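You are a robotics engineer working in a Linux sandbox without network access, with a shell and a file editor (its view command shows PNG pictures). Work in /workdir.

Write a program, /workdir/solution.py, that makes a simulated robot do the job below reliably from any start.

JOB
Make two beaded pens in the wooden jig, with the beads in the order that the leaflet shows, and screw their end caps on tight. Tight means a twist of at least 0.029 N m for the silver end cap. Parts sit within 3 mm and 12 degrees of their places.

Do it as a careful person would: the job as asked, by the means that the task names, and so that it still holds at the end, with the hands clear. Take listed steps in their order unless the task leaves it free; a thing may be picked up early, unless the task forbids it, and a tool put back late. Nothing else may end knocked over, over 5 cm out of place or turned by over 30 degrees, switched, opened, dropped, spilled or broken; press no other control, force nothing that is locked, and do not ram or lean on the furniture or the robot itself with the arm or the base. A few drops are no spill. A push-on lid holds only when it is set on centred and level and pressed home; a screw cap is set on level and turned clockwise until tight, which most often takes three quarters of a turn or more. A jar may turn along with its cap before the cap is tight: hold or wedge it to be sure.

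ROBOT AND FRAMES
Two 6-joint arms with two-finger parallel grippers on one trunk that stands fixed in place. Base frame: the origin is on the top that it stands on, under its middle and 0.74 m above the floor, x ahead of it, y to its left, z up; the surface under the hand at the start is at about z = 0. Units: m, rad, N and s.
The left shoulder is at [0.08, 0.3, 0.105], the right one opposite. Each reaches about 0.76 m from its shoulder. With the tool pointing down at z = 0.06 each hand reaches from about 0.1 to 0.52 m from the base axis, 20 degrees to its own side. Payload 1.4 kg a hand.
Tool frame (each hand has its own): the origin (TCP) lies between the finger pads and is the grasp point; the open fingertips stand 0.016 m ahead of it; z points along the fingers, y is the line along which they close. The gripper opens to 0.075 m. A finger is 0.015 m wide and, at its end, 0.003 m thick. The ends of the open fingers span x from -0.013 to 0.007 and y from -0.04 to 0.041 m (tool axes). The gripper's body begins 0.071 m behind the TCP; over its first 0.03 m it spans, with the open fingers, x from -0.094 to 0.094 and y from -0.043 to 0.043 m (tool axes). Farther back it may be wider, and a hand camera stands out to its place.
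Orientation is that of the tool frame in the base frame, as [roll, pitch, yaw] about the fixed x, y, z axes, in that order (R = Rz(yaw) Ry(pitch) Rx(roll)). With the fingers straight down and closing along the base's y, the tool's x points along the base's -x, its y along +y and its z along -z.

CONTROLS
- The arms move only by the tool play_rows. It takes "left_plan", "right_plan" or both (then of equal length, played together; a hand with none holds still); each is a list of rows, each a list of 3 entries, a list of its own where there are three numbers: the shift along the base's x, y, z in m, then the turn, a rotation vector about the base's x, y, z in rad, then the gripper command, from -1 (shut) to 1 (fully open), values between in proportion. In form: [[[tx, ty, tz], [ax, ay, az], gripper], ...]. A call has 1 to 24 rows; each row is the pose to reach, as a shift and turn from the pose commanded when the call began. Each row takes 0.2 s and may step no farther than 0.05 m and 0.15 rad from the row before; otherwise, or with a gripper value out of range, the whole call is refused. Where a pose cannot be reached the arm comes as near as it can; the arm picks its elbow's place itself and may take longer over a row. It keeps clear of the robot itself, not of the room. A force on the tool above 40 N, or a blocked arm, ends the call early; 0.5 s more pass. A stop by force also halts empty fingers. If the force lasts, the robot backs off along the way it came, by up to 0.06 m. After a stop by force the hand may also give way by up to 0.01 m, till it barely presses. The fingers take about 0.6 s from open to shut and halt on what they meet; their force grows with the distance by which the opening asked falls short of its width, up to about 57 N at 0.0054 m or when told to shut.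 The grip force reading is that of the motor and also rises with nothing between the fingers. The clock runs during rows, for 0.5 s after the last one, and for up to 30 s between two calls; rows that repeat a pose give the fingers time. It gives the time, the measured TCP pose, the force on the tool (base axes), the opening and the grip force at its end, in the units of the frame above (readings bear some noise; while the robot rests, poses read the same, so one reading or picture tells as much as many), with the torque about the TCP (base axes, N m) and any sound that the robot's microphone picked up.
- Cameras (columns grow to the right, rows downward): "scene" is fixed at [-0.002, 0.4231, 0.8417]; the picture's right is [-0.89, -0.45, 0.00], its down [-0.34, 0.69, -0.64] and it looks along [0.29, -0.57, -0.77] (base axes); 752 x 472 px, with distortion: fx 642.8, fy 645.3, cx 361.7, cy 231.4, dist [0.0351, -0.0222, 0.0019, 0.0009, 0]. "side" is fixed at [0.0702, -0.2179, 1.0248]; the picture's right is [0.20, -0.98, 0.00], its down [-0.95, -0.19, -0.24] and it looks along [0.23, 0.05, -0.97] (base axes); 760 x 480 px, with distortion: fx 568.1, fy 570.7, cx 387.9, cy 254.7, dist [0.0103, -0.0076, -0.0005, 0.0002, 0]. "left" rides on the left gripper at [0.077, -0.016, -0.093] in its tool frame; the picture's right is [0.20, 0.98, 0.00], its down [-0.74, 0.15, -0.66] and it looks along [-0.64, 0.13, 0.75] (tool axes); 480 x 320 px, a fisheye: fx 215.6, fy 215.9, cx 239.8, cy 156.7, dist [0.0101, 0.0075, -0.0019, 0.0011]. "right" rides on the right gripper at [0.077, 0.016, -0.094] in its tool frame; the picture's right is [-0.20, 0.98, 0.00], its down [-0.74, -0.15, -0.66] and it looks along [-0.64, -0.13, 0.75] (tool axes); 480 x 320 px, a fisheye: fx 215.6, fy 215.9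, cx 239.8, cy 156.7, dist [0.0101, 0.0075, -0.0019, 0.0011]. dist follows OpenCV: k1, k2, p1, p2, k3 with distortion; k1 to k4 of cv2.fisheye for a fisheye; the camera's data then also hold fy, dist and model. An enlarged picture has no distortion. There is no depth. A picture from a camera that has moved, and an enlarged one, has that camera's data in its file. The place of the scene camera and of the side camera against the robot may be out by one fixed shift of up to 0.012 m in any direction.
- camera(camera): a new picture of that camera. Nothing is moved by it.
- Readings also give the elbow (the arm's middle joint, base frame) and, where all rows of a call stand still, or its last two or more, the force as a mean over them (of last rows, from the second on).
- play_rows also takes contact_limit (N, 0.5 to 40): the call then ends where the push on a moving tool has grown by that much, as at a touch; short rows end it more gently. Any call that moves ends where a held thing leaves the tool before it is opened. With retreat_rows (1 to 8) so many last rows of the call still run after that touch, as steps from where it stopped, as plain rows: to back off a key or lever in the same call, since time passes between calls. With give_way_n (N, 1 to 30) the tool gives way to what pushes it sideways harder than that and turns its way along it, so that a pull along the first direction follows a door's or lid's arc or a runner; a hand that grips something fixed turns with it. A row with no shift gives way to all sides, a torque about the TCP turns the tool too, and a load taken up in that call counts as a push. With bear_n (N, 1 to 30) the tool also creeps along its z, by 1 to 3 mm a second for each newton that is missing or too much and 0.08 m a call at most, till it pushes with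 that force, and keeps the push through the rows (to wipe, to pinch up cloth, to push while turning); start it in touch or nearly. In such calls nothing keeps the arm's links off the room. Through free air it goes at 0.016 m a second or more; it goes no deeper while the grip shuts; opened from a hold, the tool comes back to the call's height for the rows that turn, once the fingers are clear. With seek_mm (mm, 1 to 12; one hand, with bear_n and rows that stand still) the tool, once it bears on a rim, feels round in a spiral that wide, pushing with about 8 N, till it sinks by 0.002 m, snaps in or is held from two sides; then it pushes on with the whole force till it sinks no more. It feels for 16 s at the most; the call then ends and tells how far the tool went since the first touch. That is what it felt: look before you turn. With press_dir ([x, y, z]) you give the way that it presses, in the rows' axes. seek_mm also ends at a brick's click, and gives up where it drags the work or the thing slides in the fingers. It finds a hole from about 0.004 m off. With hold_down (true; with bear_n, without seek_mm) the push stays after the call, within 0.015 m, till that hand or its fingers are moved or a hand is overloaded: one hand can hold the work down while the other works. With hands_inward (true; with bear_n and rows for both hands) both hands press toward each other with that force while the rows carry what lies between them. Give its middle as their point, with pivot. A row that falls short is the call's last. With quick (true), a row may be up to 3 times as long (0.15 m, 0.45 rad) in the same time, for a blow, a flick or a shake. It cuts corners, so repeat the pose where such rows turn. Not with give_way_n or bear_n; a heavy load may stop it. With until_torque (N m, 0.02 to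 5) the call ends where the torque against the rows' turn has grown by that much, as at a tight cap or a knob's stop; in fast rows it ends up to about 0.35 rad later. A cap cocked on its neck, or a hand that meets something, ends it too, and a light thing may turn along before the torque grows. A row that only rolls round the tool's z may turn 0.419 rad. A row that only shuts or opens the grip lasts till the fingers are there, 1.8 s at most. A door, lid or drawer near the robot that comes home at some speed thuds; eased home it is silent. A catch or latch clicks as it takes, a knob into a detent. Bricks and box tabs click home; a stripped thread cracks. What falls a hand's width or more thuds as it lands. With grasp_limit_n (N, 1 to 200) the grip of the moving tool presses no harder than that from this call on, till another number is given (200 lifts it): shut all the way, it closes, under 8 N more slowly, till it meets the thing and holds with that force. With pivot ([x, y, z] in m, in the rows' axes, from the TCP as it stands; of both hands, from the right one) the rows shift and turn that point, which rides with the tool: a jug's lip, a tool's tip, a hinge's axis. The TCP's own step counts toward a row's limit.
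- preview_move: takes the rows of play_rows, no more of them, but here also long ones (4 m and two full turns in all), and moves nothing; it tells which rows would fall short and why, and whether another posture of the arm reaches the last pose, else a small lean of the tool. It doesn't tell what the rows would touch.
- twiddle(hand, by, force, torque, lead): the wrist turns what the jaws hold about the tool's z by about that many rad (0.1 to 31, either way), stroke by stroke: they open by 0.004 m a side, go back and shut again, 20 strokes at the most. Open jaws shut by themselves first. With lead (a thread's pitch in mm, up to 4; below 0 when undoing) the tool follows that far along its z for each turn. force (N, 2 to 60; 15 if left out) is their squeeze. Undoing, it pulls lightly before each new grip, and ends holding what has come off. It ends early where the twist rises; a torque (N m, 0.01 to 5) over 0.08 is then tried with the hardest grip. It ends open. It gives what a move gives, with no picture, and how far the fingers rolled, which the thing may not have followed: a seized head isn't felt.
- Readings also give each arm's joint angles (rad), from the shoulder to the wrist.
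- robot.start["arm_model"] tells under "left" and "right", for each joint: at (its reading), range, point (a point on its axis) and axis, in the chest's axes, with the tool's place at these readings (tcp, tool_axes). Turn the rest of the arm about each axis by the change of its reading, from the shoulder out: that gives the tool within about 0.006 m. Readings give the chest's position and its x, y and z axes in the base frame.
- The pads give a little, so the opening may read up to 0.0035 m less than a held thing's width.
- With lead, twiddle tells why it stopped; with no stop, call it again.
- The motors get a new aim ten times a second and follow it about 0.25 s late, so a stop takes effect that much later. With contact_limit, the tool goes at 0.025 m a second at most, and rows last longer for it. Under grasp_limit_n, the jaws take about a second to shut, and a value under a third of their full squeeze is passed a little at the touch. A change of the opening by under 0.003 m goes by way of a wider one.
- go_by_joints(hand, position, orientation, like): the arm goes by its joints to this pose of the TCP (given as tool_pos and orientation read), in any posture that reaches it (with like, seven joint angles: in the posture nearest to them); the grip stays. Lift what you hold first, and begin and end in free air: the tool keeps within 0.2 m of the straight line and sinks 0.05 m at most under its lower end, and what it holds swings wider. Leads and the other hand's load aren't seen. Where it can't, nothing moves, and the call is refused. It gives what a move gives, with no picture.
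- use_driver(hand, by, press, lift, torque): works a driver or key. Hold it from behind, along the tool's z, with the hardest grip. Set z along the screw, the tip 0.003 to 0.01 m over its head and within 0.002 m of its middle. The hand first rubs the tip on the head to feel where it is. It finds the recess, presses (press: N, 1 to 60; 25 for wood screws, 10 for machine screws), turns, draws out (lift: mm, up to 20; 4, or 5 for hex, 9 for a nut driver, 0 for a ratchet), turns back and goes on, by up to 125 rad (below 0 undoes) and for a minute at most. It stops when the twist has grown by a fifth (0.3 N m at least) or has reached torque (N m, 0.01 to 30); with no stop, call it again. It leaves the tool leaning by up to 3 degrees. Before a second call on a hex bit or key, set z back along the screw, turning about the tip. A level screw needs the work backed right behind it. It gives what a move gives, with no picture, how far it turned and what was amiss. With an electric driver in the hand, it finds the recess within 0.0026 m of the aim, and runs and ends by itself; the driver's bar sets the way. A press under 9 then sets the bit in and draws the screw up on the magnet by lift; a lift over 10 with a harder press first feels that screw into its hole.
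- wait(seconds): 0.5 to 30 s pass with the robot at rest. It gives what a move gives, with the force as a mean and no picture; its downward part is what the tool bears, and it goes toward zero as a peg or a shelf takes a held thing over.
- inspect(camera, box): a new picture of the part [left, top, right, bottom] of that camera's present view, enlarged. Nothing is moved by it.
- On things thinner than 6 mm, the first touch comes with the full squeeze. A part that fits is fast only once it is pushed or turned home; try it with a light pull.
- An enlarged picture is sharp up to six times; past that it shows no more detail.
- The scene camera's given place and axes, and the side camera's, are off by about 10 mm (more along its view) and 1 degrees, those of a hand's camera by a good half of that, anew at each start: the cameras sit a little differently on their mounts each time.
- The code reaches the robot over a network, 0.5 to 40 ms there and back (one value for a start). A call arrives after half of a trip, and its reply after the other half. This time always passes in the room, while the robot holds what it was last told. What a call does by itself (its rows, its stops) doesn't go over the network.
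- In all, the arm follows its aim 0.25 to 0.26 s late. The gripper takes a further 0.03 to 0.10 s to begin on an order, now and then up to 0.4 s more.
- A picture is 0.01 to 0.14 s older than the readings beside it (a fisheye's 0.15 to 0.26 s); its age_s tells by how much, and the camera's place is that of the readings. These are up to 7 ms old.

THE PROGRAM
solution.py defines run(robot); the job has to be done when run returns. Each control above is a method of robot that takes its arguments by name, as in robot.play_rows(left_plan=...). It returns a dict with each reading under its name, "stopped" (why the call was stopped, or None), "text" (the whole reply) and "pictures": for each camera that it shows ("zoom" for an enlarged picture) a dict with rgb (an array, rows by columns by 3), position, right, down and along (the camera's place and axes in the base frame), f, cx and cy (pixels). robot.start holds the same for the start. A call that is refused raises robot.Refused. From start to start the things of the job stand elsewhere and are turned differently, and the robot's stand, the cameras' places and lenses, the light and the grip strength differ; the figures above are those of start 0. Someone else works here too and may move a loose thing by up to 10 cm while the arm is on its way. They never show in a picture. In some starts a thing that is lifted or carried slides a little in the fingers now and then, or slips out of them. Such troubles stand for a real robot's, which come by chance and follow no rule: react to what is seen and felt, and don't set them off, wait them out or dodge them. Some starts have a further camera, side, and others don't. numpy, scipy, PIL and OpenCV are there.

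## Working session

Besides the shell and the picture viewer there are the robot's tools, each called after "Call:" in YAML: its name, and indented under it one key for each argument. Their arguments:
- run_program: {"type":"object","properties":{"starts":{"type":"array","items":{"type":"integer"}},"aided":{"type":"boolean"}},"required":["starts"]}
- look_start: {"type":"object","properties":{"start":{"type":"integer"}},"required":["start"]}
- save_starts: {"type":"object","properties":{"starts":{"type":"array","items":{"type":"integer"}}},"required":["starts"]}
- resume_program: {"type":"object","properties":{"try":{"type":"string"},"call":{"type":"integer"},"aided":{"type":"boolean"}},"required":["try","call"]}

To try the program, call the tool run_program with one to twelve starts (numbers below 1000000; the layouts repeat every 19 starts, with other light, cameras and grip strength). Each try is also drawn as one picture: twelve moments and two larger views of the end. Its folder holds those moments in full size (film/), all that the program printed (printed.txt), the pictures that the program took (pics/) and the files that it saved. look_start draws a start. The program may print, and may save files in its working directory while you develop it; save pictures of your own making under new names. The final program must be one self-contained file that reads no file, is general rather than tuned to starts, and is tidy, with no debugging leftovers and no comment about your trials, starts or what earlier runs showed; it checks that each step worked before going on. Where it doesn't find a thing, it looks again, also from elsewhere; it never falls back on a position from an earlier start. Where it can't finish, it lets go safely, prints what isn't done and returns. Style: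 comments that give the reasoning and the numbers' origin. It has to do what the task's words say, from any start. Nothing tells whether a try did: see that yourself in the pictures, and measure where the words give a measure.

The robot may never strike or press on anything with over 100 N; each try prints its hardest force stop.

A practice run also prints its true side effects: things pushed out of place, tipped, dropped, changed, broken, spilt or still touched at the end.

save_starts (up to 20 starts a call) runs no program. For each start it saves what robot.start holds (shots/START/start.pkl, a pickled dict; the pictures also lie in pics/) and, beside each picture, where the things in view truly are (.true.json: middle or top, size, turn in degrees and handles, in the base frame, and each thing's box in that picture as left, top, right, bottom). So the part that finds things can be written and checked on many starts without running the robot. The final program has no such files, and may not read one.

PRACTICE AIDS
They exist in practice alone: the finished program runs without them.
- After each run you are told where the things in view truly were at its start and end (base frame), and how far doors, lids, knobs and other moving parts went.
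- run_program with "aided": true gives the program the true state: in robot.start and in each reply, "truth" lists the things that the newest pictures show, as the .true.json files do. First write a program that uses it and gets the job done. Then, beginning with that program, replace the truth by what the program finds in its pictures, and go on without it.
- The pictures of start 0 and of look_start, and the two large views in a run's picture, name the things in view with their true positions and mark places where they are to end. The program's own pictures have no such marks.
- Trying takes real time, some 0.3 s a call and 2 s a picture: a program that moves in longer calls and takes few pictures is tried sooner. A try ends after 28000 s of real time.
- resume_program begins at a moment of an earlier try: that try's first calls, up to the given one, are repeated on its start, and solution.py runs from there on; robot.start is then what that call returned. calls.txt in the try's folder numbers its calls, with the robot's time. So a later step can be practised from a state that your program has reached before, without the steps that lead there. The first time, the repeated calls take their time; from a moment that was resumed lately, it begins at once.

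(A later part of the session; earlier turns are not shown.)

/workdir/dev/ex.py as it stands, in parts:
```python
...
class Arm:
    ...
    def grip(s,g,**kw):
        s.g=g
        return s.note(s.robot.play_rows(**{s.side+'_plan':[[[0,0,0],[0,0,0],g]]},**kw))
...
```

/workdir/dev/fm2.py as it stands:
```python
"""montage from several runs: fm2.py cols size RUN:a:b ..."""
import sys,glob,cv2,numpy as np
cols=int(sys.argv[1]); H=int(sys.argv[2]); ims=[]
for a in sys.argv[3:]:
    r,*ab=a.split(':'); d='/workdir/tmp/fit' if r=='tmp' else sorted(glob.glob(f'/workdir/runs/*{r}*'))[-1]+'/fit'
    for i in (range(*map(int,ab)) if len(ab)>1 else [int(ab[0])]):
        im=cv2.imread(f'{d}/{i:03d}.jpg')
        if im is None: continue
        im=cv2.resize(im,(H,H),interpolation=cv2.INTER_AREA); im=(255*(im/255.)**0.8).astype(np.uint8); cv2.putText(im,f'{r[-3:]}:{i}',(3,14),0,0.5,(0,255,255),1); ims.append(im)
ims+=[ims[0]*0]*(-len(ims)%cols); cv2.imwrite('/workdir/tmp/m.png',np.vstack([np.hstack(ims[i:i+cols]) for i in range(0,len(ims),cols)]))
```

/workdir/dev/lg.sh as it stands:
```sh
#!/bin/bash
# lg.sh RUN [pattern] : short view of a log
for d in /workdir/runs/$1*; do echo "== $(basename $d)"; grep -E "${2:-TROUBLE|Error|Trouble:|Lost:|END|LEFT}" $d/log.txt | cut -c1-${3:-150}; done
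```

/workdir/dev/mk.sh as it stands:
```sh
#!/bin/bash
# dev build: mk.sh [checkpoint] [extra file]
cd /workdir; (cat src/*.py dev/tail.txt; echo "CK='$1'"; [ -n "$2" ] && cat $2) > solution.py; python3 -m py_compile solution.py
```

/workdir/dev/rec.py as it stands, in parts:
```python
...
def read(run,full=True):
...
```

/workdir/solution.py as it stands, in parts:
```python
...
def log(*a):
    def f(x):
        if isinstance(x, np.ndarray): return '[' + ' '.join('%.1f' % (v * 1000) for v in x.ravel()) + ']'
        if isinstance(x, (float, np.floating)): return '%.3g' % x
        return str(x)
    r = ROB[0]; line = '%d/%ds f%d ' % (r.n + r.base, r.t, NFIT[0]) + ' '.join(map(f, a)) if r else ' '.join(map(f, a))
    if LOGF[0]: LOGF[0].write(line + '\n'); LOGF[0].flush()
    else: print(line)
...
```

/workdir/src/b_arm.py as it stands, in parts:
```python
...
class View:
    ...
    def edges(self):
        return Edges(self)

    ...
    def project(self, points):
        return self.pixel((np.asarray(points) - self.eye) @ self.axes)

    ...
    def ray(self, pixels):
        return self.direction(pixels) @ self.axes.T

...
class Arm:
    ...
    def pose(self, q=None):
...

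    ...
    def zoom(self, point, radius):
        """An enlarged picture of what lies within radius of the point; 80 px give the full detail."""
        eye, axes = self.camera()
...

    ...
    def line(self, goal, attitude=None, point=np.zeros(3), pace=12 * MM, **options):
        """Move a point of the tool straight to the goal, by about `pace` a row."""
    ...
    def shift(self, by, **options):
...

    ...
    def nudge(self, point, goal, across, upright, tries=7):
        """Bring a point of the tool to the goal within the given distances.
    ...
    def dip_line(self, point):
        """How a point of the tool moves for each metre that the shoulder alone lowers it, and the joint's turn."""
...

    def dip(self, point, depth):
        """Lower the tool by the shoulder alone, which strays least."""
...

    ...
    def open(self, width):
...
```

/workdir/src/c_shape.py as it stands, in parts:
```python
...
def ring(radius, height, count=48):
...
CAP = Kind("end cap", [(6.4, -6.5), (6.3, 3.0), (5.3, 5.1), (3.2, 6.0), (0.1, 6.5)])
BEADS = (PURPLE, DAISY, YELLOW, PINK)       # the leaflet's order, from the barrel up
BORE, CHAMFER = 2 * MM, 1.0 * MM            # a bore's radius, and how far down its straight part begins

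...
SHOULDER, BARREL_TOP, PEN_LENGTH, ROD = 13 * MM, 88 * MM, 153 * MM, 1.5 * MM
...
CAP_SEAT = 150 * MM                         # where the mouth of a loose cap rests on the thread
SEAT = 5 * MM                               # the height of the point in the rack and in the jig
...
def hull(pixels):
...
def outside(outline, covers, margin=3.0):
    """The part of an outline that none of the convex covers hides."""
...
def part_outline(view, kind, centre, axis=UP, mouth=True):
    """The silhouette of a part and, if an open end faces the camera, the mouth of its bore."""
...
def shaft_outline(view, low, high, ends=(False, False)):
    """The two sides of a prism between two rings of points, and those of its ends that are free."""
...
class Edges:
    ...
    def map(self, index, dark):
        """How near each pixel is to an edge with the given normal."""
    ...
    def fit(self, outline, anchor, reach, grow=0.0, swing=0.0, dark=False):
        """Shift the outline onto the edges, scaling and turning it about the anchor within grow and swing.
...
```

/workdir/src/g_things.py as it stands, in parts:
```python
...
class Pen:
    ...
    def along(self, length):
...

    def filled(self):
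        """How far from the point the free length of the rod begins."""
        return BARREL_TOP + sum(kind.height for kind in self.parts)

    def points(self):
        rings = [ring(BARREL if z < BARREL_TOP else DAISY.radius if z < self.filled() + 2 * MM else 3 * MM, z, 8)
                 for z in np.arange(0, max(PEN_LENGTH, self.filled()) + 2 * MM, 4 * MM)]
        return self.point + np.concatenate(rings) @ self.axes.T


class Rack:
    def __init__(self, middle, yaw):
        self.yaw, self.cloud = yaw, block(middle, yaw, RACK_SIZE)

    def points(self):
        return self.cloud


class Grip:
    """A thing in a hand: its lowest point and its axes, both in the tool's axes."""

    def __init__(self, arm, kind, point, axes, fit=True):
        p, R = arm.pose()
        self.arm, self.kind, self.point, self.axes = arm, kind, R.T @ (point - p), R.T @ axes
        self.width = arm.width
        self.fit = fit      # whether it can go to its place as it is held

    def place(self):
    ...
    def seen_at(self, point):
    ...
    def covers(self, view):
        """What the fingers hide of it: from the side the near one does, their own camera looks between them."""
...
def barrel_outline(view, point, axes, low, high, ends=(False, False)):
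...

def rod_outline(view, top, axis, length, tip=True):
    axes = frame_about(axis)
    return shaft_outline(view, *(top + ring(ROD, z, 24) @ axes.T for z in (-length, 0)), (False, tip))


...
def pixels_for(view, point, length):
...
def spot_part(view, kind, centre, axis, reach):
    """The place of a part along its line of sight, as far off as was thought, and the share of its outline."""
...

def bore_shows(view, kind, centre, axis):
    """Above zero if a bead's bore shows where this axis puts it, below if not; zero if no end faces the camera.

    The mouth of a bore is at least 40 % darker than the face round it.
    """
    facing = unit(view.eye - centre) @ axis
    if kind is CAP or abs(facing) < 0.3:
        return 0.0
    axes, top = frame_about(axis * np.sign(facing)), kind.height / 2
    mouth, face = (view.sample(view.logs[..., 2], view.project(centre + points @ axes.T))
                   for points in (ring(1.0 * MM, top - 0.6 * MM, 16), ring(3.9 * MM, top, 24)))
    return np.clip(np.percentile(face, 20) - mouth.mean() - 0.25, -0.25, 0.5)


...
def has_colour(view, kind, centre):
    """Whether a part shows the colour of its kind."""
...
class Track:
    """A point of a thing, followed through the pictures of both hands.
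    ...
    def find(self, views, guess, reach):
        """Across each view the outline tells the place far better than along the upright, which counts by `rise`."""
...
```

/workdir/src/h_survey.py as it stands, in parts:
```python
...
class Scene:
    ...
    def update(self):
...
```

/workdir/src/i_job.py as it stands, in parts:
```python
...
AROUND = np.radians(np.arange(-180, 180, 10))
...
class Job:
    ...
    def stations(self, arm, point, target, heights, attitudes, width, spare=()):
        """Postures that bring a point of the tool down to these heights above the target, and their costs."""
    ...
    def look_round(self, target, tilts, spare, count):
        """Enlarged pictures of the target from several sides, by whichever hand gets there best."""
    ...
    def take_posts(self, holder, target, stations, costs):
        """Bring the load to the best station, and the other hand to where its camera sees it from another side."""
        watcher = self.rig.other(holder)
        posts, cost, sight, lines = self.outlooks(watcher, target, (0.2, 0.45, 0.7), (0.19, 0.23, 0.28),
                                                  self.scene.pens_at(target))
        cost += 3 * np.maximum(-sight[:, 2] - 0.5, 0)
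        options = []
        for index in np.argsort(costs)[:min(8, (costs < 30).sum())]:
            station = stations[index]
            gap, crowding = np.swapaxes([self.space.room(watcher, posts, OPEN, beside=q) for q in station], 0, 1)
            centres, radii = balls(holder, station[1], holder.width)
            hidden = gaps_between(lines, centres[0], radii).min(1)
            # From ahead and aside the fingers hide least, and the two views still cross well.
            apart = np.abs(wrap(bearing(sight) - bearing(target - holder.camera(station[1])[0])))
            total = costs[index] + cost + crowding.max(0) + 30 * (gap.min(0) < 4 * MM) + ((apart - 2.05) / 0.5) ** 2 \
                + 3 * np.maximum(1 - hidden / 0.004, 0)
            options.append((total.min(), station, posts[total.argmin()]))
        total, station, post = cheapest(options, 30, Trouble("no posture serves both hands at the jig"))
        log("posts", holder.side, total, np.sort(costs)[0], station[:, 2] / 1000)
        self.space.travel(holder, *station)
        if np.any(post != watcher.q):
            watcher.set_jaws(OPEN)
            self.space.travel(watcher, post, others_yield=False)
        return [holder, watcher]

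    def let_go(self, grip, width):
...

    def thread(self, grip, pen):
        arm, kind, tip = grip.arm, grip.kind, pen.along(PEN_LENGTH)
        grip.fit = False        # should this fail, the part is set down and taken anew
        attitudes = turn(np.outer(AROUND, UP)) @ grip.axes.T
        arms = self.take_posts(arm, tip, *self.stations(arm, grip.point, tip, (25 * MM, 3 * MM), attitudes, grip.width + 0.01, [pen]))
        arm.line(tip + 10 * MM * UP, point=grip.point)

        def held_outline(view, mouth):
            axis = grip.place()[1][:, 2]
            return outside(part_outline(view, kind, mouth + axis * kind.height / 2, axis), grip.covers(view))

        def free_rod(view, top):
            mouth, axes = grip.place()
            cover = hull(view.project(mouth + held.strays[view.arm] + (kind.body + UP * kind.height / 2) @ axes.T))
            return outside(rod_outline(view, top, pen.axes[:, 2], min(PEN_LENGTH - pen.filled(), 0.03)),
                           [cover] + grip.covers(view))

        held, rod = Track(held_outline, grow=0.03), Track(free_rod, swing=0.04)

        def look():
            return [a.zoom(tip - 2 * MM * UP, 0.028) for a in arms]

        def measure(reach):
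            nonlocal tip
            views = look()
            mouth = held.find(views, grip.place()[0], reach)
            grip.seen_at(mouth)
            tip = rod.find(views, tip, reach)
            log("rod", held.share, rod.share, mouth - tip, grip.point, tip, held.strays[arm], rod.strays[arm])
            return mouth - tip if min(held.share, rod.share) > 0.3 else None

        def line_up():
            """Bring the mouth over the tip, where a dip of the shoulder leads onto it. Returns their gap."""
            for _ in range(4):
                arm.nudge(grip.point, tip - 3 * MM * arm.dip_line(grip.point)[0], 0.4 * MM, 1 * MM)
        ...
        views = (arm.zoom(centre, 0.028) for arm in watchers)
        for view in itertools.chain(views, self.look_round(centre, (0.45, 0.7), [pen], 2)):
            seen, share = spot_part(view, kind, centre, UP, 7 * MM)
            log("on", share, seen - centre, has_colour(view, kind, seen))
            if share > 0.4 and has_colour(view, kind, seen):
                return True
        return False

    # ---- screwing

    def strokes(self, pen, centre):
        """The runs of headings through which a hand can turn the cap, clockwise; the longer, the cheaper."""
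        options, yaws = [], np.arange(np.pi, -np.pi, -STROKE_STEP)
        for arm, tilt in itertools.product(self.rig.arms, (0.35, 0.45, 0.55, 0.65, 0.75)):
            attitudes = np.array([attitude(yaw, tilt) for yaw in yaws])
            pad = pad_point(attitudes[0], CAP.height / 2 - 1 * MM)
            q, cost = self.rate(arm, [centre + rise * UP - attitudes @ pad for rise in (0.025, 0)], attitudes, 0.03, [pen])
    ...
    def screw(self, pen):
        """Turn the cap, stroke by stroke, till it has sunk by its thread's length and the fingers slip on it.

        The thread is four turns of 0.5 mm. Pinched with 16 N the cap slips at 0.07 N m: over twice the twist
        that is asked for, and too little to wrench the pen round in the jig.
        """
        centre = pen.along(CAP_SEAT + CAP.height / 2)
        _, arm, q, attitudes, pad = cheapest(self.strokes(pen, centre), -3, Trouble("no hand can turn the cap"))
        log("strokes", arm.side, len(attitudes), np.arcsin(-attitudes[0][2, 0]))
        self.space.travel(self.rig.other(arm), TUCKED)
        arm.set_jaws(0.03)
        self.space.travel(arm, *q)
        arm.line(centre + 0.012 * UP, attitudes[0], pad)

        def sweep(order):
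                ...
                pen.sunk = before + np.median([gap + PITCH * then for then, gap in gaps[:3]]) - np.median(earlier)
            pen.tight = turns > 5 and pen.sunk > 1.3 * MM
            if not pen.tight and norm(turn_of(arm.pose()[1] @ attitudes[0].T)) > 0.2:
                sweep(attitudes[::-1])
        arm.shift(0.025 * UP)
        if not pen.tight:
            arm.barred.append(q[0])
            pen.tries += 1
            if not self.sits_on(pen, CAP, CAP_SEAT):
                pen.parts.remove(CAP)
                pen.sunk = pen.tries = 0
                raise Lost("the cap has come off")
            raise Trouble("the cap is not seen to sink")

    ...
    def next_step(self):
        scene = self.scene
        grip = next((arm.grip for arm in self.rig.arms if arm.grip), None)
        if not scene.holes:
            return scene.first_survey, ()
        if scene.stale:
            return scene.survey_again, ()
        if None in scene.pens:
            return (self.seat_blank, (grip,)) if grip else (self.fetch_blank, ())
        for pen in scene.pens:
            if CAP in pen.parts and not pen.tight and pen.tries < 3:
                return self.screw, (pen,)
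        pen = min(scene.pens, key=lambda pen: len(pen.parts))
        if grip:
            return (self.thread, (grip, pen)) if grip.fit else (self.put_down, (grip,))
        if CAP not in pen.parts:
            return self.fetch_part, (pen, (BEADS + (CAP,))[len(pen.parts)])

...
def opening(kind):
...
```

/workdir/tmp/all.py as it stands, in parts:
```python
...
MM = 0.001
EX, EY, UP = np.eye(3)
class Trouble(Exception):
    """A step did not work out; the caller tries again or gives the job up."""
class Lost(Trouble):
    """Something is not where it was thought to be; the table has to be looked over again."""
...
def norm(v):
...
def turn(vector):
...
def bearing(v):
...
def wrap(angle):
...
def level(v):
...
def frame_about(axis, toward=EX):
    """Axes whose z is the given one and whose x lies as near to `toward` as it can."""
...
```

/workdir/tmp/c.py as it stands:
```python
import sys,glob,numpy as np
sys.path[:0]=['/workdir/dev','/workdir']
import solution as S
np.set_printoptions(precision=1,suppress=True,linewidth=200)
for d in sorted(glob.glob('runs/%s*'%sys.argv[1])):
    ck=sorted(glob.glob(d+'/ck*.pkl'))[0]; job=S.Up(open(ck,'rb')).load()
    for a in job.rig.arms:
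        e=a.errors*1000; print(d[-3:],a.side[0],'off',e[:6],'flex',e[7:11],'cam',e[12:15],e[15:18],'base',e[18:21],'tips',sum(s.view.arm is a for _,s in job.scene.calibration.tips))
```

View /workdir/tmp/m.png

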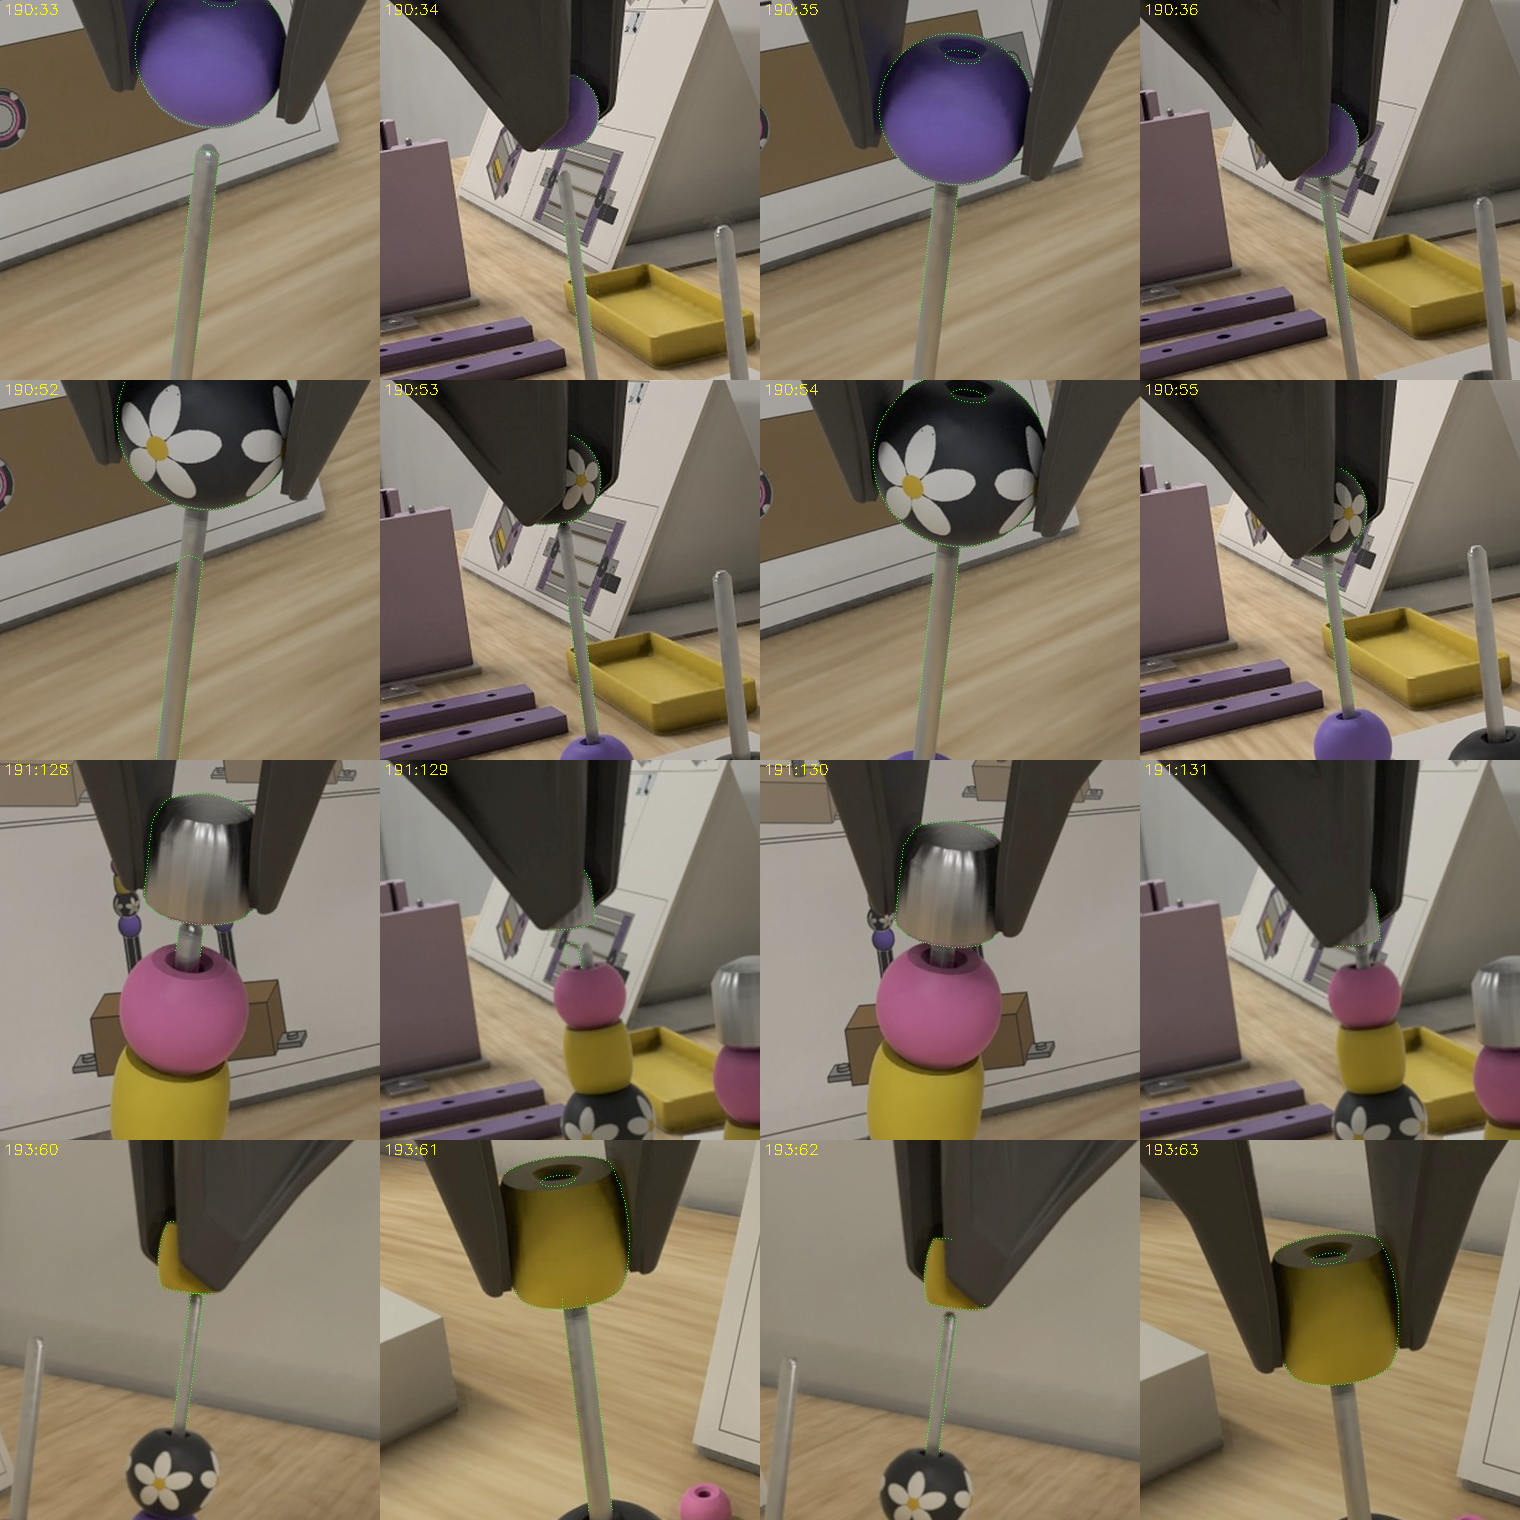

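```bash
cd /workdir; rm -rf tmp/src_old3; cp -r src tmp/src_old3; python3 - <<'E'
p='src/g_things.py'; s=open(p).read()
s=s.replace('''    def filled(self):
        """How far from the point the free length of the rod begins."""
        return BARREL_TOP + sum(kind.height for kind in self.parts)

''','''    def filled(self):
        """How far from the point the free length of the rod begins."""
        return BARREL_TOP + sum(kind.height for kind in self.parts)

    def seat(self, kind):
        """How far from the point the middle of a part belongs."""
        return kind.height / 2 + (CAP_SEAT if kind is CAP else BARREL_TOP + sum(k.height for k in BEADS[:BEADS.index(kind)]))

    def outline(self, view, kind, tip):
        """The outline of a part on the pen, or with None of the barrel's top, were the rod's tip at this place."""
        point = tip - self.axes[:, 2] * PEN_LENGTH
        if kind is None:
            return barrel_outline(view, point, self.axes, BARREL_TOP - 0.02, BARREL_TOP, (False, True))
        return part_outline(view, kind, point + self.axes[:, 2] * self.seat(kind), self.axes[:, 2], mouth=False)

    def seen_with(self, tip):
        """A pen leans by up to 2 degrees about its point."""
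        self.axes = frame_about(tip - self.point, self.axes[:, 0])
        self.point[2] = np.clip(tip[2] - PEN_LENGTH, SEAT - 3 * MM, SEAT + 3 * MM)

''')
s=s.replace('''        self.fit = fit      # whether it can go to its place as it is held
''','''        self.tries = 2 * fit    # how often it may yet be taken to its place as it is held
''')
s=s.replace('''def rod_outline(view, top, axis, length, tip=True):
    axes = frame_about(axis)
    return shaft_outline(view, *(top + ring(ROD, z, 24) @ axes.T for z in (-length, 0)), (False, tip))
''','''def rod_outline(view, top, axis, length):
    axes = frame_about(axis)
    return shaft_outline(view, *(top + ring(ROD, z, 24) @ axes.T for z in (-length, -ROD)))
''')
s=s.replace('''def bore_shows(''','''def shows_on(view, pen, kind):
    """Whether a part is seen in its place on a pen, on top of what belongs under it."""
    tip, under = pen.along(PEN_LENGTH), UNDER[kind]
    outline = np.r_[pen.outline(view, kind, tip), pen.outline(view, under, tip)]
    centre = pen.along(pen.seat(kind))
    pixel = view.edges.fit(outline, view.project(centre), pixels_for(view, centre, 8 * MM), 0.03).pixel
    seen, share = spot_part(view, kind, view.eye + view.ray(pixel) * norm(centre - view.eye), UP, 1.5 * MM)
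    log("on", share, seen - centre, has_colour(view, kind, seen))
    return share > 0.45 and has_colour(view, kind, seen)


def bore_shows(''')
open(p,'w').write(s)

p='src/c_shape.py'; s=open(p).read()
s=s.replace('''BORE, CHAMFER =''','''UNDER = dict(zip(BEADS + (CAP,), (None,) + BEADS))
BORE, CHAMFER =''')
open(p,'w').write(s)

p='src/h_y_fit.py'; s=open(p).read()
s+='''

class Threading:
    """Puts a bead or a cap onto a rod. `arms` are the one that holds it and the one that watches.

    The chamfer of a bore finds the rod from about 1.3 mm off. The polished rod mirrors what is round it and
    is faint by itself, so it is sought together with the bead or the barrel under it.
    """

    def __init__(self, arms, grip, pen):
        self.arms, self.arm, self.grip, self.kind, self.pen = arms, grip.arm, grip, grip.kind, copy.copy(pen)
        self.tip, self.free = pen.along(PEN_LENGTH), PEN_LENGTH - pen.filled()
        self.held = Track(self.held_outline, grow=0.03)
        self.stack = Track(self.stack_outline, grow=0.015, swing=0.05)
        self.rod = Track(lambda view, tip: self.in_sight(view, rod_outline(view, tip, self.pen.axes[:, 2], min(self.free, 0.03))))

    def held_outline(self, view, mouth):
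        axis = self.grip.place()[1][:, 2]
        return outside(part_outline(view, self.kind, mouth + axis * self.kind.height / 2, axis), self.grip.covers(view))

    def stack_outline(self, view, tip):
        rod = rod_outline(view, tip, self.pen.axes[:, 2], self.free)
        return self.in_sight(view, np.r_[rod, self.pen.outline(view, UNDER[self.kind], tip)])

    def in_sight(self, view, outline):
        mouth, axes = self.grip.place()
        body = mouth + self.held.strays[view.arm] + (self.kind.body + UP * self.kind.height / 2) @ axes.T
        return outside(outline, [hull(view.project(body))] + self.grip.covers(view))

    def measure(self, *reaches):
        """The gap from the rod's tip to the part's mouth."""
        span = self.free / 2 + 0.025
        views = [arm.zoom(self.tip + (0.03 - span) * UP, span) for arm in self.arms]
        for reach in reaches:
            mouth = self.held.find(views, self.grip.place()[0], reach)
            self.grip.seen_at(mouth)
            self.tip = self.stack.find(views, self.tip, reach)
            if min(self.held.share, self.stack.share) > 0.4:
                break
        if self.free > 0.025:
            self.pen.axes = frame_about(self.stack.axis(views, self.tip, self.pen.axes[:, 2]), self.pen.axes[:, 0])
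        # A bead sits up to 0.5 mm off the middle of the rod.
        self.rod.strays = dict(self.stack.strays)
        aside = level(self.rod.find(views, self.tip, 0.7 * MM) - self.tip)
        log("rod", self.held.share, self.stack.share, self.rod.share, mouth - self.tip, aside, self.grip.point, self.tip, self.stack.strays[self.arm])
        if min(self.held.share, self.stack.share) < 0.3:
            raise Trouble(f"the {self.kind.name} and the rod are not seen well enough")
        self.tip = self.tip + aside * (self.rod.share > 0.4 and norm(aside) < 1 * MM)
        return mouth - self.tip

    def line_up(self):
        """Bring the mouth over the tip, where a dip of the shoulder leads onto it. Returns how high it is then."""
        for _ in range(4):
            slope = self.arm.dip_line(self.grip.point)[0]
            self.arm.nudge(self.grip.point, self.tip - 3 * MM * slope, 0.4 * MM, 1 * MM)
            gap = self.measure(2.5 * MM, 10 * MM)
            if norm(level(gap + gap[2] * slope)) < 0.7 * MM < gap[2]:
                break
        return gap[2]

    def work_on(self):
        """A cap comes to rest 3 mm below the tip, a bead goes on; standing on the tip, neither gets below 1 mm."""
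        self.arm.line(self.tip + 12 * MM * UP, point=self.grip.point)
        self.measure(10 * MM, 14 * MM)
        for _ in range(4):
            self.arm.dip(self.grip.point, self.line_up() + (6 if self.kind is CAP else 7.5) * MM)
            gap = self.measure(6 * MM, 10 * MM)
            log("dip", gap)
            if gap[2] < (-1.8 if self.kind is CAP else -2.8) * MM and norm(level(gap)) < 2 * MM:
                return
            self.arm.dip(self.grip.point, min(gap[2], 0) - 7 * MM)
        raise Trouble(f"the {self.kind.name} does not go onto the rod")
'''
open(p,'w').write(s)

p='src/i_job.py'; s=open(p).read()
a=s.index('    def thread(self, grip, pen):'); b=s.index('    # ---- screwing')
s=s[:a]+'''    def thread(self, grip, pen):
        arm, kind, tip = grip.arm, grip.kind, pen.along(PEN_LENGTH)
        grip.tries -= 1
        attitudes = turn(np.outer(AROUND, UP)) @ grip.axes.T
        arms = self.take_posts(arm, tip, *self.stations(arm, grip.point, tip, (25 * MM, 3 * MM), attitudes, grip.width + 0.01, [pen]))
        threading = Threading(arms, grip, pen)
        try:
            threading.work_on()
        except Trouble:
            arms[1].barred.append(arms[1].q)
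            arm.shift(0.025 * UP, pace=5 * MM)
            raise
        pen.seen_with(threading.tip)
        self.let_go(grip, opening(kind))
        arm.shift(0.03 * UP - 0.02 * arm.pose()[1][:, 2])
        if not self.sits_on(pen, kind, arms[1]):
            raise Lost(f"the {kind.name} did not stay on the rod")
        pen.parts.append(kind)
        self.scene.update()

    def sits_on(self, pen, kind, *watchers):
        """Whether a part is in its place on a pen, as a watcher or else a hand from another side sees it."""
        centre = pen.along(pen.seat(kind) - 5 * MM)
        views = itertools.chain((arm.zoom(centre, 0.028) for arm in watchers), self.look_round(centre, (0.45, 0.7), [pen], 3))
        return any(shows_on(view, pen, kind) for view in views)

'''+s[b:]
s=s.replace("if not self.sits_on(pen, CAP, CAP_SEAT):","if not self.sits_on(pen, CAP):")
s=s.replace("centre = pen.along(CAP_SEAT + CAP.height / 2)","centre = pen.along(pen.seat(CAP))")
s=s.replace("if grip.fit else","if grip.tries else")
s=s.replace('''        cost += 3 * np.maximum(-sight[:, 2] - 0.5, 0)
''','''        cost += 3 * np.maximum(-sight[:, 2] - 0.5, 0)
        # Straight behind the target, the other pen would muddle the outlines.
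        cost += 2 * (np.abs(wrap(bearing(sight) - bearing(np.mean(self.scene.holes, 0) - target))) < 0.25)
''')
open(p,'w').write(s)
E
cat > tmp/noscrew.py <<'E'
def _noscrew(s, pen): pen.tight = True
Job.screw = _noscrew
E
dev/mk.sh "" tmp/noscrew.py
```

```text
(no output)
```

Call:
run_program:
  starts: [190,191,194,197]

```text
start 190: the program ran to its end; ended at 481 s after 518 calls; force stops 0; side effects: none; picture: runs/050_start190/film.png
truly, at the start (base frame, m): pen blank middle [0.417, 0.09, 0.082], turned -85.0 degrees; purple round bead middle [0.346, 0.235, 0.008], turned 160.0 degrees; black daisy bead middle [0.25, -0.042, 0.009], turned -87.0 degrees; yellow drum bead middle [0.248, -0.083, 0.007], turned 98.0 degrees; pink round bead middle [0.093, 0.008, 0.007], turned 30.0 degrees; pen blank middle [0.421, 0.018, 0.082], turned -85.0 degrees; purple round bead middle [0.211, -0.092, 0.008], turned 100.0 degrees; black daisy bead middle [0.376, -0.259, 0.009], turned -11.0 degrees; yellow drum bead middle [0.272, -0.29, 0.017], turned 130.0 degrees; pink round bead middle [0.331, -0.459, 0.007], turned 139.0 degrees; silver end cap middle [0.322, 0.072, 0.017], turned -45.0 degrees; silver end cap middle [0.425, -0.064, 0.007], turned 18.0 degrees; bearing cover middle [0.365, 0.3, 0.005], turned -87.0 degrees; bearing cover middle [0.365, 0.36, 0.005], turned -93.0 degrees; catch tray middle [0.48, 0.325, 0.009], turned -90.0 degrees; crank handle middle [0.237, 0.321, 0.009], turned -90.0 degrees
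truly, at the end (base frame, m): pen blank middle [0.326, -0.129, 0.082], turned -150.0 degrees; purple round bead middle [0.327, -0.129, 0.101], turned 48.0 degrees; black daisy bead middle [0.325, -0.051, 0.117], turned -46.0 degrees; yellow drum bead middle [0.327, -0.129, 0.133], turned 89.0 degrees; pink round bead middle [0.324, -0.051, 0.147], turned 139.0 degrees; pen blank middle [0.325, -0.05, 0.082], turned -90.0 degrees; purple round bead middle [0.325, -0.051, 0.101], turned 100.0 degrees; black daisy bead middle [0.326, -0.129, 0.117], turned 21.0 degrees; yellow drum bead middle [0.324, -0.051, 0.133], turned 140.0 degrees; pink round bead middle [0.327, -0.129, 0.147], turned -161.0 degrees; silver end cap middle [0.328, -0.129, 0.161], turned -84.0 degrees; silver end cap middle [0.325, -0.051, 0.161], turned -16.0 degrees; crank handle middle [0.237, 0.321, 0.009], turned -90.0 degrees; bead board middle [0.216, -0.304, 0.008], turned -112.0 degrees; bearing cover middle [0.365, 0.3, 0.005], turned -87.0 degrees; bearing cover middle [0.365, 0.36, 0.005], turned -93.0 degrees
Both pens are made.

start 191: the program ran to its end; ended at 612 s after 643 calls; force stops 0; side effects: none; picture: runs/050_start191/film.png
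truly, at the start (base frame, m): pen blank middle [0.489, 0.254, 0.082], turned -104.0 degrees; purple round bead middle [0.434, 0.353, 0.008], turned -97.0 degrees; black daisy bead middle [0.271, 0.288, 0.019], turned -85.0 degrees; yellow drum bead middle [0.468, 0.317, 0.007], turned -9.0 degrees; pink round bead middle [0.615, 0.237, 0.007], turned -132.0 degrees; pen blank middle [0.469, 0.185, 0.082], turned -104.0 degrees; purple round bead middle [0.244, -0.198, 0.008], turned -17.0 degrees; black daisy bead middle [0.178, 0.019, 0.009], turned 120.0 degrees; yellow drum bead middle [0.3, 0.112, 0.007], turned -168.0 degrees; pink round bead middle [0.447, 0.119, 0.007], turned -149.0 degrees; silver end cap middle [0.34, 0.36, 0.007], turned 69.0 degrees; silver end cap middle [0.245, 0.052, 0.007], turned 180.0 degrees; pen blank rack middle [0.479, 0.22, 0.02], turned -104.0 degrees; bead board middle [0.257, 0.273, 0.008], turned -77.0 degrees; bearing cover middle [0.415, 0.45, 0.005], turned -87.0 degrees; bead board middle [0.355, -0.14, 0.008], turned -90.0 degrees
truly, at the end (base frame, m): pen blank middle [0.375, 0.02, 0.082], turned -148.0 degrees; purple round bead middle [0.374, 0.1, 0.101], turned -142.0 degrees; black daisy bead middle [0.375, 0.02, 0.117], turned -162.0 degrees; yellow drum bead middle [0.374, 0.1, 0.133], turned -9.0 degrees; pink round bead middle [0.374, 0.1, 0.147], turned 157.0 degrees; pen blank middle [0.375, 0.1, 0.082], turned -91.0 degrees; purple round bead middle [0.376, 0.02, 0.101], turned 41.0 degrees; black daisy bead middle [0.374, 0.1, 0.117], turned 99.0 degrees; yellow drum bead middle [0.376, 0.019, 0.133], turned 161.0 degrees; pink round bead middle [0.375, 0.02, 0.147], turned -117.0 degrees;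 silver end cap middle [0.376, 0.02, 0.161], turned 10.0 degrees; silver end cap middle [0.374, 0.1, 0.161], turned -100.0 degrees; bead board middle [0.256, 0.276, 0.008], turned -76.0 degrees; crank handle middle [0.287, 0.471, 0.009], turned -90.0 degrees; bead board middle [0.355, -0.14, 0.008], turned -90.0 degrees; bearing cover middle [0.415, 0.45, 0.005], turned -87.0 degrees
Trouble: the load has slipped out of the fingers
Both pens are made.

start 194: the program ran to its end; ended at 558 s after 580 calls; force stops 0; side effects: none; picture: runs/050_start194/film.png
truly, at the start (base frame, m): pen blank middle [0.492, 0.153, 0.082], turned -73.0 degrees; purple round bead middle [0.406, -0.131, 0.008], turned -66.0 degrees; black daisy bead middle [0.229, 0.13, 0.009], turned 150.0 degrees; yellow drum bead middle [0.245, -0.185, 0.007], turned 121.0 degrees; pink round bead middle [0.219, 0.065, 0.007], turned -33.0 degrees; pen blank middle [0.51, 0.083, 0.082], turned -73.0 degrees; purple round bead middle [0.256, -0.082, 0.008], turned -67.0 degrees; black daisy bead middle [0.458, -0.159, 0.009], turned 133.0 degrees; yellow drum bead middle [0.379, -0.044, 0.007], turned 169.0 degrees; pink round bead middle [0.427, -0.088, 0.007], turned -12.0 degrees; silver end cap middle [0.322, 0.159, 0.017], turned -82.0 degrees; silver end cap middle [0.412, -0.215, 0.007], turned 118.0 degrees; bearing cover middle [0.365, 0.3, 0.005], turned -87.0 degrees; bearing cover middle [0.365, 0.36, 0.005], turned -93.0 degrees; catch tray middle [0.48, 0.325, 0.009], turned -90.0 degrees; bead board middle [0.305, -0.29, 0.008], turned -90.0 degrees
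truly, at the end (base frame, m): pen blank middle [0.326, -0.129, 0.082], turned -150.0 degrees; purple round bead middle [0.326, -0.129, 0.101], turned -44.0 degrees; black daisy bead middle [0.326, -0.128, 0.117], turned 83.0 degrees; yellow drum bead middle [0.326, -0.128, 0.133], turned 83.0 degrees; pink round bead middle [0.326, -0.127, 0.147], turned -42.0 degrees; pen blank middle [0.325, -0.05, 0.082], turned -90.0 degrees; purple round bead middle [0.324, -0.05, 0.101], turned -58.0 degrees; black daisy bead middle [0.325, -0.051, 0.117], turned 155.0 degrees; yellow drum bead middle [0.325, -0.05, 0.133], turned -141.0 degrees; pink round bead middle [0.324, -0.05, 0.147], turned 9.0 degrees; silver end cap middle [0.325, -0.05, 0.161], turned -82.0 degrees; silver end cap middle [0.326, -0.127, 0.161], turned 138.0 degrees; crank handle middle [0.237, 0.321, 0.009], turned -90.0 degrees; bead board middle [0.305, -0.29, 0.008], turned -90.0 degrees; bearing cover middle [0.365, 0.3, 0.005], turned -87.0 degrees; bearing cover middle [0.365, 0.36, 0.005], turned -93.0 degrees
Trouble: the daisy bead is not where it was seen
Both pens are made.

start 197: the program ran to its end; ended at 533 s after 536 calls; force stops 0; side effects: none; picture: runs/050_start197/film.png
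truly, at the start (base frame, m): pen blank middle [0.513, 0.19, 0.082], turned -97.0 degrees; purple round bead middle [0.684, 0.076, 0.008], turned 151.0 degrees; black daisy bead middle [0.456, -0.062, 0.009], turned -132.0 degrees; yellow drum bead middle [0.306, 0.272, 0.007], turned -145.0 degrees; pink round bead middle [0.44, 0.173, 0.007], turned -115.0 degrees; pen blank middle [0.501, 0.119, 0.082], turned -97.0 degrees; purple round bead middle [0.264, -0.245, 0.008], turned -8.0 degrees; black daisy bead middle [0.412, -0.245, 0.009], turned 28.0 degrees; yellow drum bead middle [0.277, -0.122, 0.017], turned 33.0 degrees; pink round bead middle [0.227, -0.044, 0.008], turned 93.0 degrees; silver end cap middle [0.197, 0.043, 0.007], turned 153.0 degrees; silver end cap middle [0.419, -0.201, 0.007], turned 141.0 degrees; bearing cover middle [0.415, 0.35, 0.005], turned -87.0 degrees; bearing cover middle [0.415, 0.41, 0.005], turned -93.0 degrees; crank handle middle [0.287, 0.371, 0.009], turned -90.0 degrees; bead board middle [0.355, 0.16, 0.008], turned -90.0 degrees
truly, at the end (base frame, m): pen blank middle [0.376, -0.081, 0.082], turned -150.0 degrees; purple round bead middle [0.375, -0.001, 0.101], turned 119.0 degrees; black daisy bead middle [0.375, -0.001, 0.117], turned 177.0 degrees; yellow drum bead middle [0.376, -0.082, 0.133], turned 177.0 degrees; pink round bead middle [0.376, -0.082, 0.147], turned -156.0 degrees; pen blank middle [0.375, -0.001, 0.082], turned -150.0 degrees; purple round bead middle [0.376, -0.082, 0.101], turned 52.0 degrees; black daisy bead middle [0.376, -0.082, 0.117], turned 61.0 degrees; yellow drum bead middle [0.375, -0.001, 0.133], turned 32.0 degrees; pink round bead middle [0.375, -0.001, 0.147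], turned 151.0 degrees; silver end cap middle [0.375, -0.001, 0.161], turned 126.0 degrees; silver end cap middle [0.377, -0.082, 0.161], turned 160.0 degrees; crank handle middle [0.287, 0.371, 0.009], turned -90.0 degrees; bead board middle [0.355, 0.16, 0.008], turned -90.0 degrees; bearing cover middle [0.415, 0.35, 0.005], turned -87.0 degrees; bead board middle [0.255, -0.129, 0.008], turned -91.0 degrees
Both pens are made.
```

```bash
cd /workdir; cat > tmp/th.py <<'E'
import re,glob,sys,numpy as np,collections
np.set_printoptions(precision=2,suppress=True,linewidth=200)
def arrs(l): return [np.array(list(map(float,a.split()))) for a in re.findall(r'\[([-\d\. ]+)\]',l)]
S=collections.defaultdict(lambda: collections.defaultdict(list))
for d in sorted(sum([glob.glob('runs/%s*'%a) for a in sys.argv[1:]],[])):
    k=None; nd=0
    for l in open(d+'/log.txt'):
        w=l.split()
        if len(w)<3: continue
        if w[2]=='STEP':
            if nd: S[k]['dips'].append(nd); (nd>1) and print(d[5:],k,w[1],'dips',nd)
            nd=0
            if w[3]=='fetch_part': k=w[4]
        if w[2]=='rod':
            for n,x in zip(('held','stack','rod'),w[3:6]): S[k][n].append(float(x))
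            A=arrs(l); S[k]['aside'].append(np.linalg.norm(A[1])); S[k]['z'].append(A[3][2])
            if min(map(float,w[3:5]))<0.42: print(d[5:],k,l[:110].strip())
        if w[2]=='dip': nd+=1; g=arrs(l)[0]; S[k]['dipz'].append(g[2]); S[k]['dipr'].append(np.linalg.norm(g[:2]))
        if w[2]=='on':
            S[k]['on'].append(float(w[3]))
            if float(w[3])<0.5 or w[-1]=='False': print(d[5:],k,l.strip())
for k,v in S.items(): print(k,*[f'{n}{np.percentile(x,[0,50,100])}' for n,x in v.items()])
E
python3 tmp/th.py 050; python3 tmp/c.py 050; dev/lg.sh 050_start191 'STEP|TROUB|pick|seen|down|width|chart' | grep -B7 -A12 TROUB
```

```text
050_start190 daisy 273/251s f54 on 0.673 [-0.5 -0.2 0.9] False
purple held[0.59 0.72 0.79] stack[0.63 0.83 0.91] rod[0.65 0.86 0.95] aside[0.  0.  0.1] z[158.  158.9 160. ] dipz[-8.9  -7.45 -5.7 ] dipr[0.   0.32 0.63] on[0.7  0.83 0.86] dips[1. 1. 1.]
daisy held[0.71 0.8  0.88] stack[0.58 0.77 0.87] rod[0.52 0.76 0.92] aside[0.   0.   0.14] z[158.8 159.9 161.7] dipz[-9.   -8.05 -4.9 ] dipr[0.2  0.39 0.86] on[0.66 0.74 0.83] dips[1. 1. 1.]
yellow held[0.64 0.71 0.82] stack[0.55 0.72 0.81] rod[0.46 0.8  0.91] aside[0.  0.  0.1] z[159.3  160.05 162.1 ] dipz[-9.4 -8.2 -6.9] dipr[0.1  0.52 0.85] on[0.7  0.79 0.91] dips[1. 1. 1.]
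pink held[0.58 0.72 0.82] stack[0.62 0.78 0.9 ] rod[0.54 0.78 0.92] aside[0.   0.14 0.41] z[159.1 160.6 161.6] dipz[-8.4  -6.55 -5.1 ] dipr[0.22 0.36 0.73] on[0.61 0.66 0.75] dips[1. 1. 1.]
end held[0.6  0.74 0.86] stack[0.61 0.72 0.8 ] rod[0.   0.68 0.93] aside[0.  0.1 0.2] z[159.3  160.65 161.9 ] dipz[-3.8  -3.65 -3.  ] dipr[0.14 0.53 1.48] on[0.69 0.76 0.81] dips[1. 1. 1.]
190 l off [ -1.   28.9   4.8  39.1 -18.8   3.7] flex [ 0.   2.2 -7.8  7.9] cam [-9.4  2.7  1.7] [ -6.1 -18.3  -3.4] base [13.1  3.5  1.6] tips 4
190 r off [  9.2  12.5   1.8 -40.8  33.5  32.6] flex [-4.7  3.7 -2.2 -8.5] cam [-5.4 -5.2  1.7] [-9.1  4.  -9.3] base [-8.3 -2.3  4.8] tips 4
191 l off [  8.4  10.2  -7.5 -32.6  15.4  45.7] flex [-10.   -5.8  33.6   6.1] cam [ 7.2 -3.2 -2.3] [ -6.6 -14.4  -5.5] base [-9.1  2.7  3.9] tips 3
191 r off [14.4 -0.9  1.5 55.1 65.4 18.8] flex [-5.7 -0.9 17.8 -0.8] cam [-1.4 -2.6  4.1] [-3.5 -2.9  5.3] base [12.4  0.1 -0.2] tips 4
194 l off [  0.4   4.3   4.2  68.9  11.3 -17.8] flex [-1.2  3.3 14.7  0. ] cam [10.2 -5.2 -2.4] [ 8.  -7.5 -3.8] base [16.4  1.4 -0.8] tips 3
194 r off [  1.2  17.8   3.2   8.1  -0.4 -21.1] flex [-7.3  1.1 15.1 -0.4] cam [ 2.8  1.7 -8.9] [ 1.1  3.6 -1.1] base [ 3.4 -2.   3. ] tips 4
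197 l off [-4.2 20.3  2.3 57.  -3.5 17. ] flex [-7.9 -2.3 15.2  8.9] cam [ 1.3  1.1 12.5] [-7.2  3.1 -6.3] base [14.5  5.8 -0.1] tips 2
197 r off [-10.6  -0.1   0.1 -71.2 -71.   -6.6] flex [-5.7  0.4  1.9  1.8] cam [ 0.9  3.4 10.7] [ 4.  -9.5 -6.6] base [-15.6  -9.    5. ] tips 2
463/429s f100 STEP _noscrew
463/429s f100 STEP fetch_part end cap
463/429s f100 pick [246.0 52.0 6.5] [0.0 0.0 1000.0] left 0.72 -0.873 0.55 True
468/434s f101 seen 0.777 0 True [-2.2 2.1 2.9]
470/437s f101 down [0.7 -0.6 1.1]
471/438s f101 width 0.0123
472/440s f101 STEP thread
475/442s f101 TROUBLE the load has slipped out of the fingers 
475/442s f101 STEP survey_again
559/512s f101 chart end216,30
559/512s f101 STEP fetch_part end cap
559/512s f101 pick [216.0 30.0 6.5] [0.0 0.0 1000.0] left 0.721 -1.05 0.55 True
564/524s f102 seen 0.466 0 True [2.8 -4.2 -0.6]
567/526s f103 seen 0.449 0 True [4.4 -6.4 -5.0]
582/543s f106 STEP fetch_part end cap
582/543s f106 pick [217.2 29.9 6.4] [866.0 500.0 0.0] left 10.6 -2.47 0.66 False
589/555s f107 seen 0.569 0 True [3.7 3.9 3.9]
592/558s f107 down [0.8 -1.1 0.1]
593/560s f107 width 0.0119
594/561s f107 STEP put_down
```

```bash
cd /workdir; python3 dev/fm2.py 6 260 050_start197:0:6 050_start191:0:6 050_start194:0:6
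```

```text
(no output)
```

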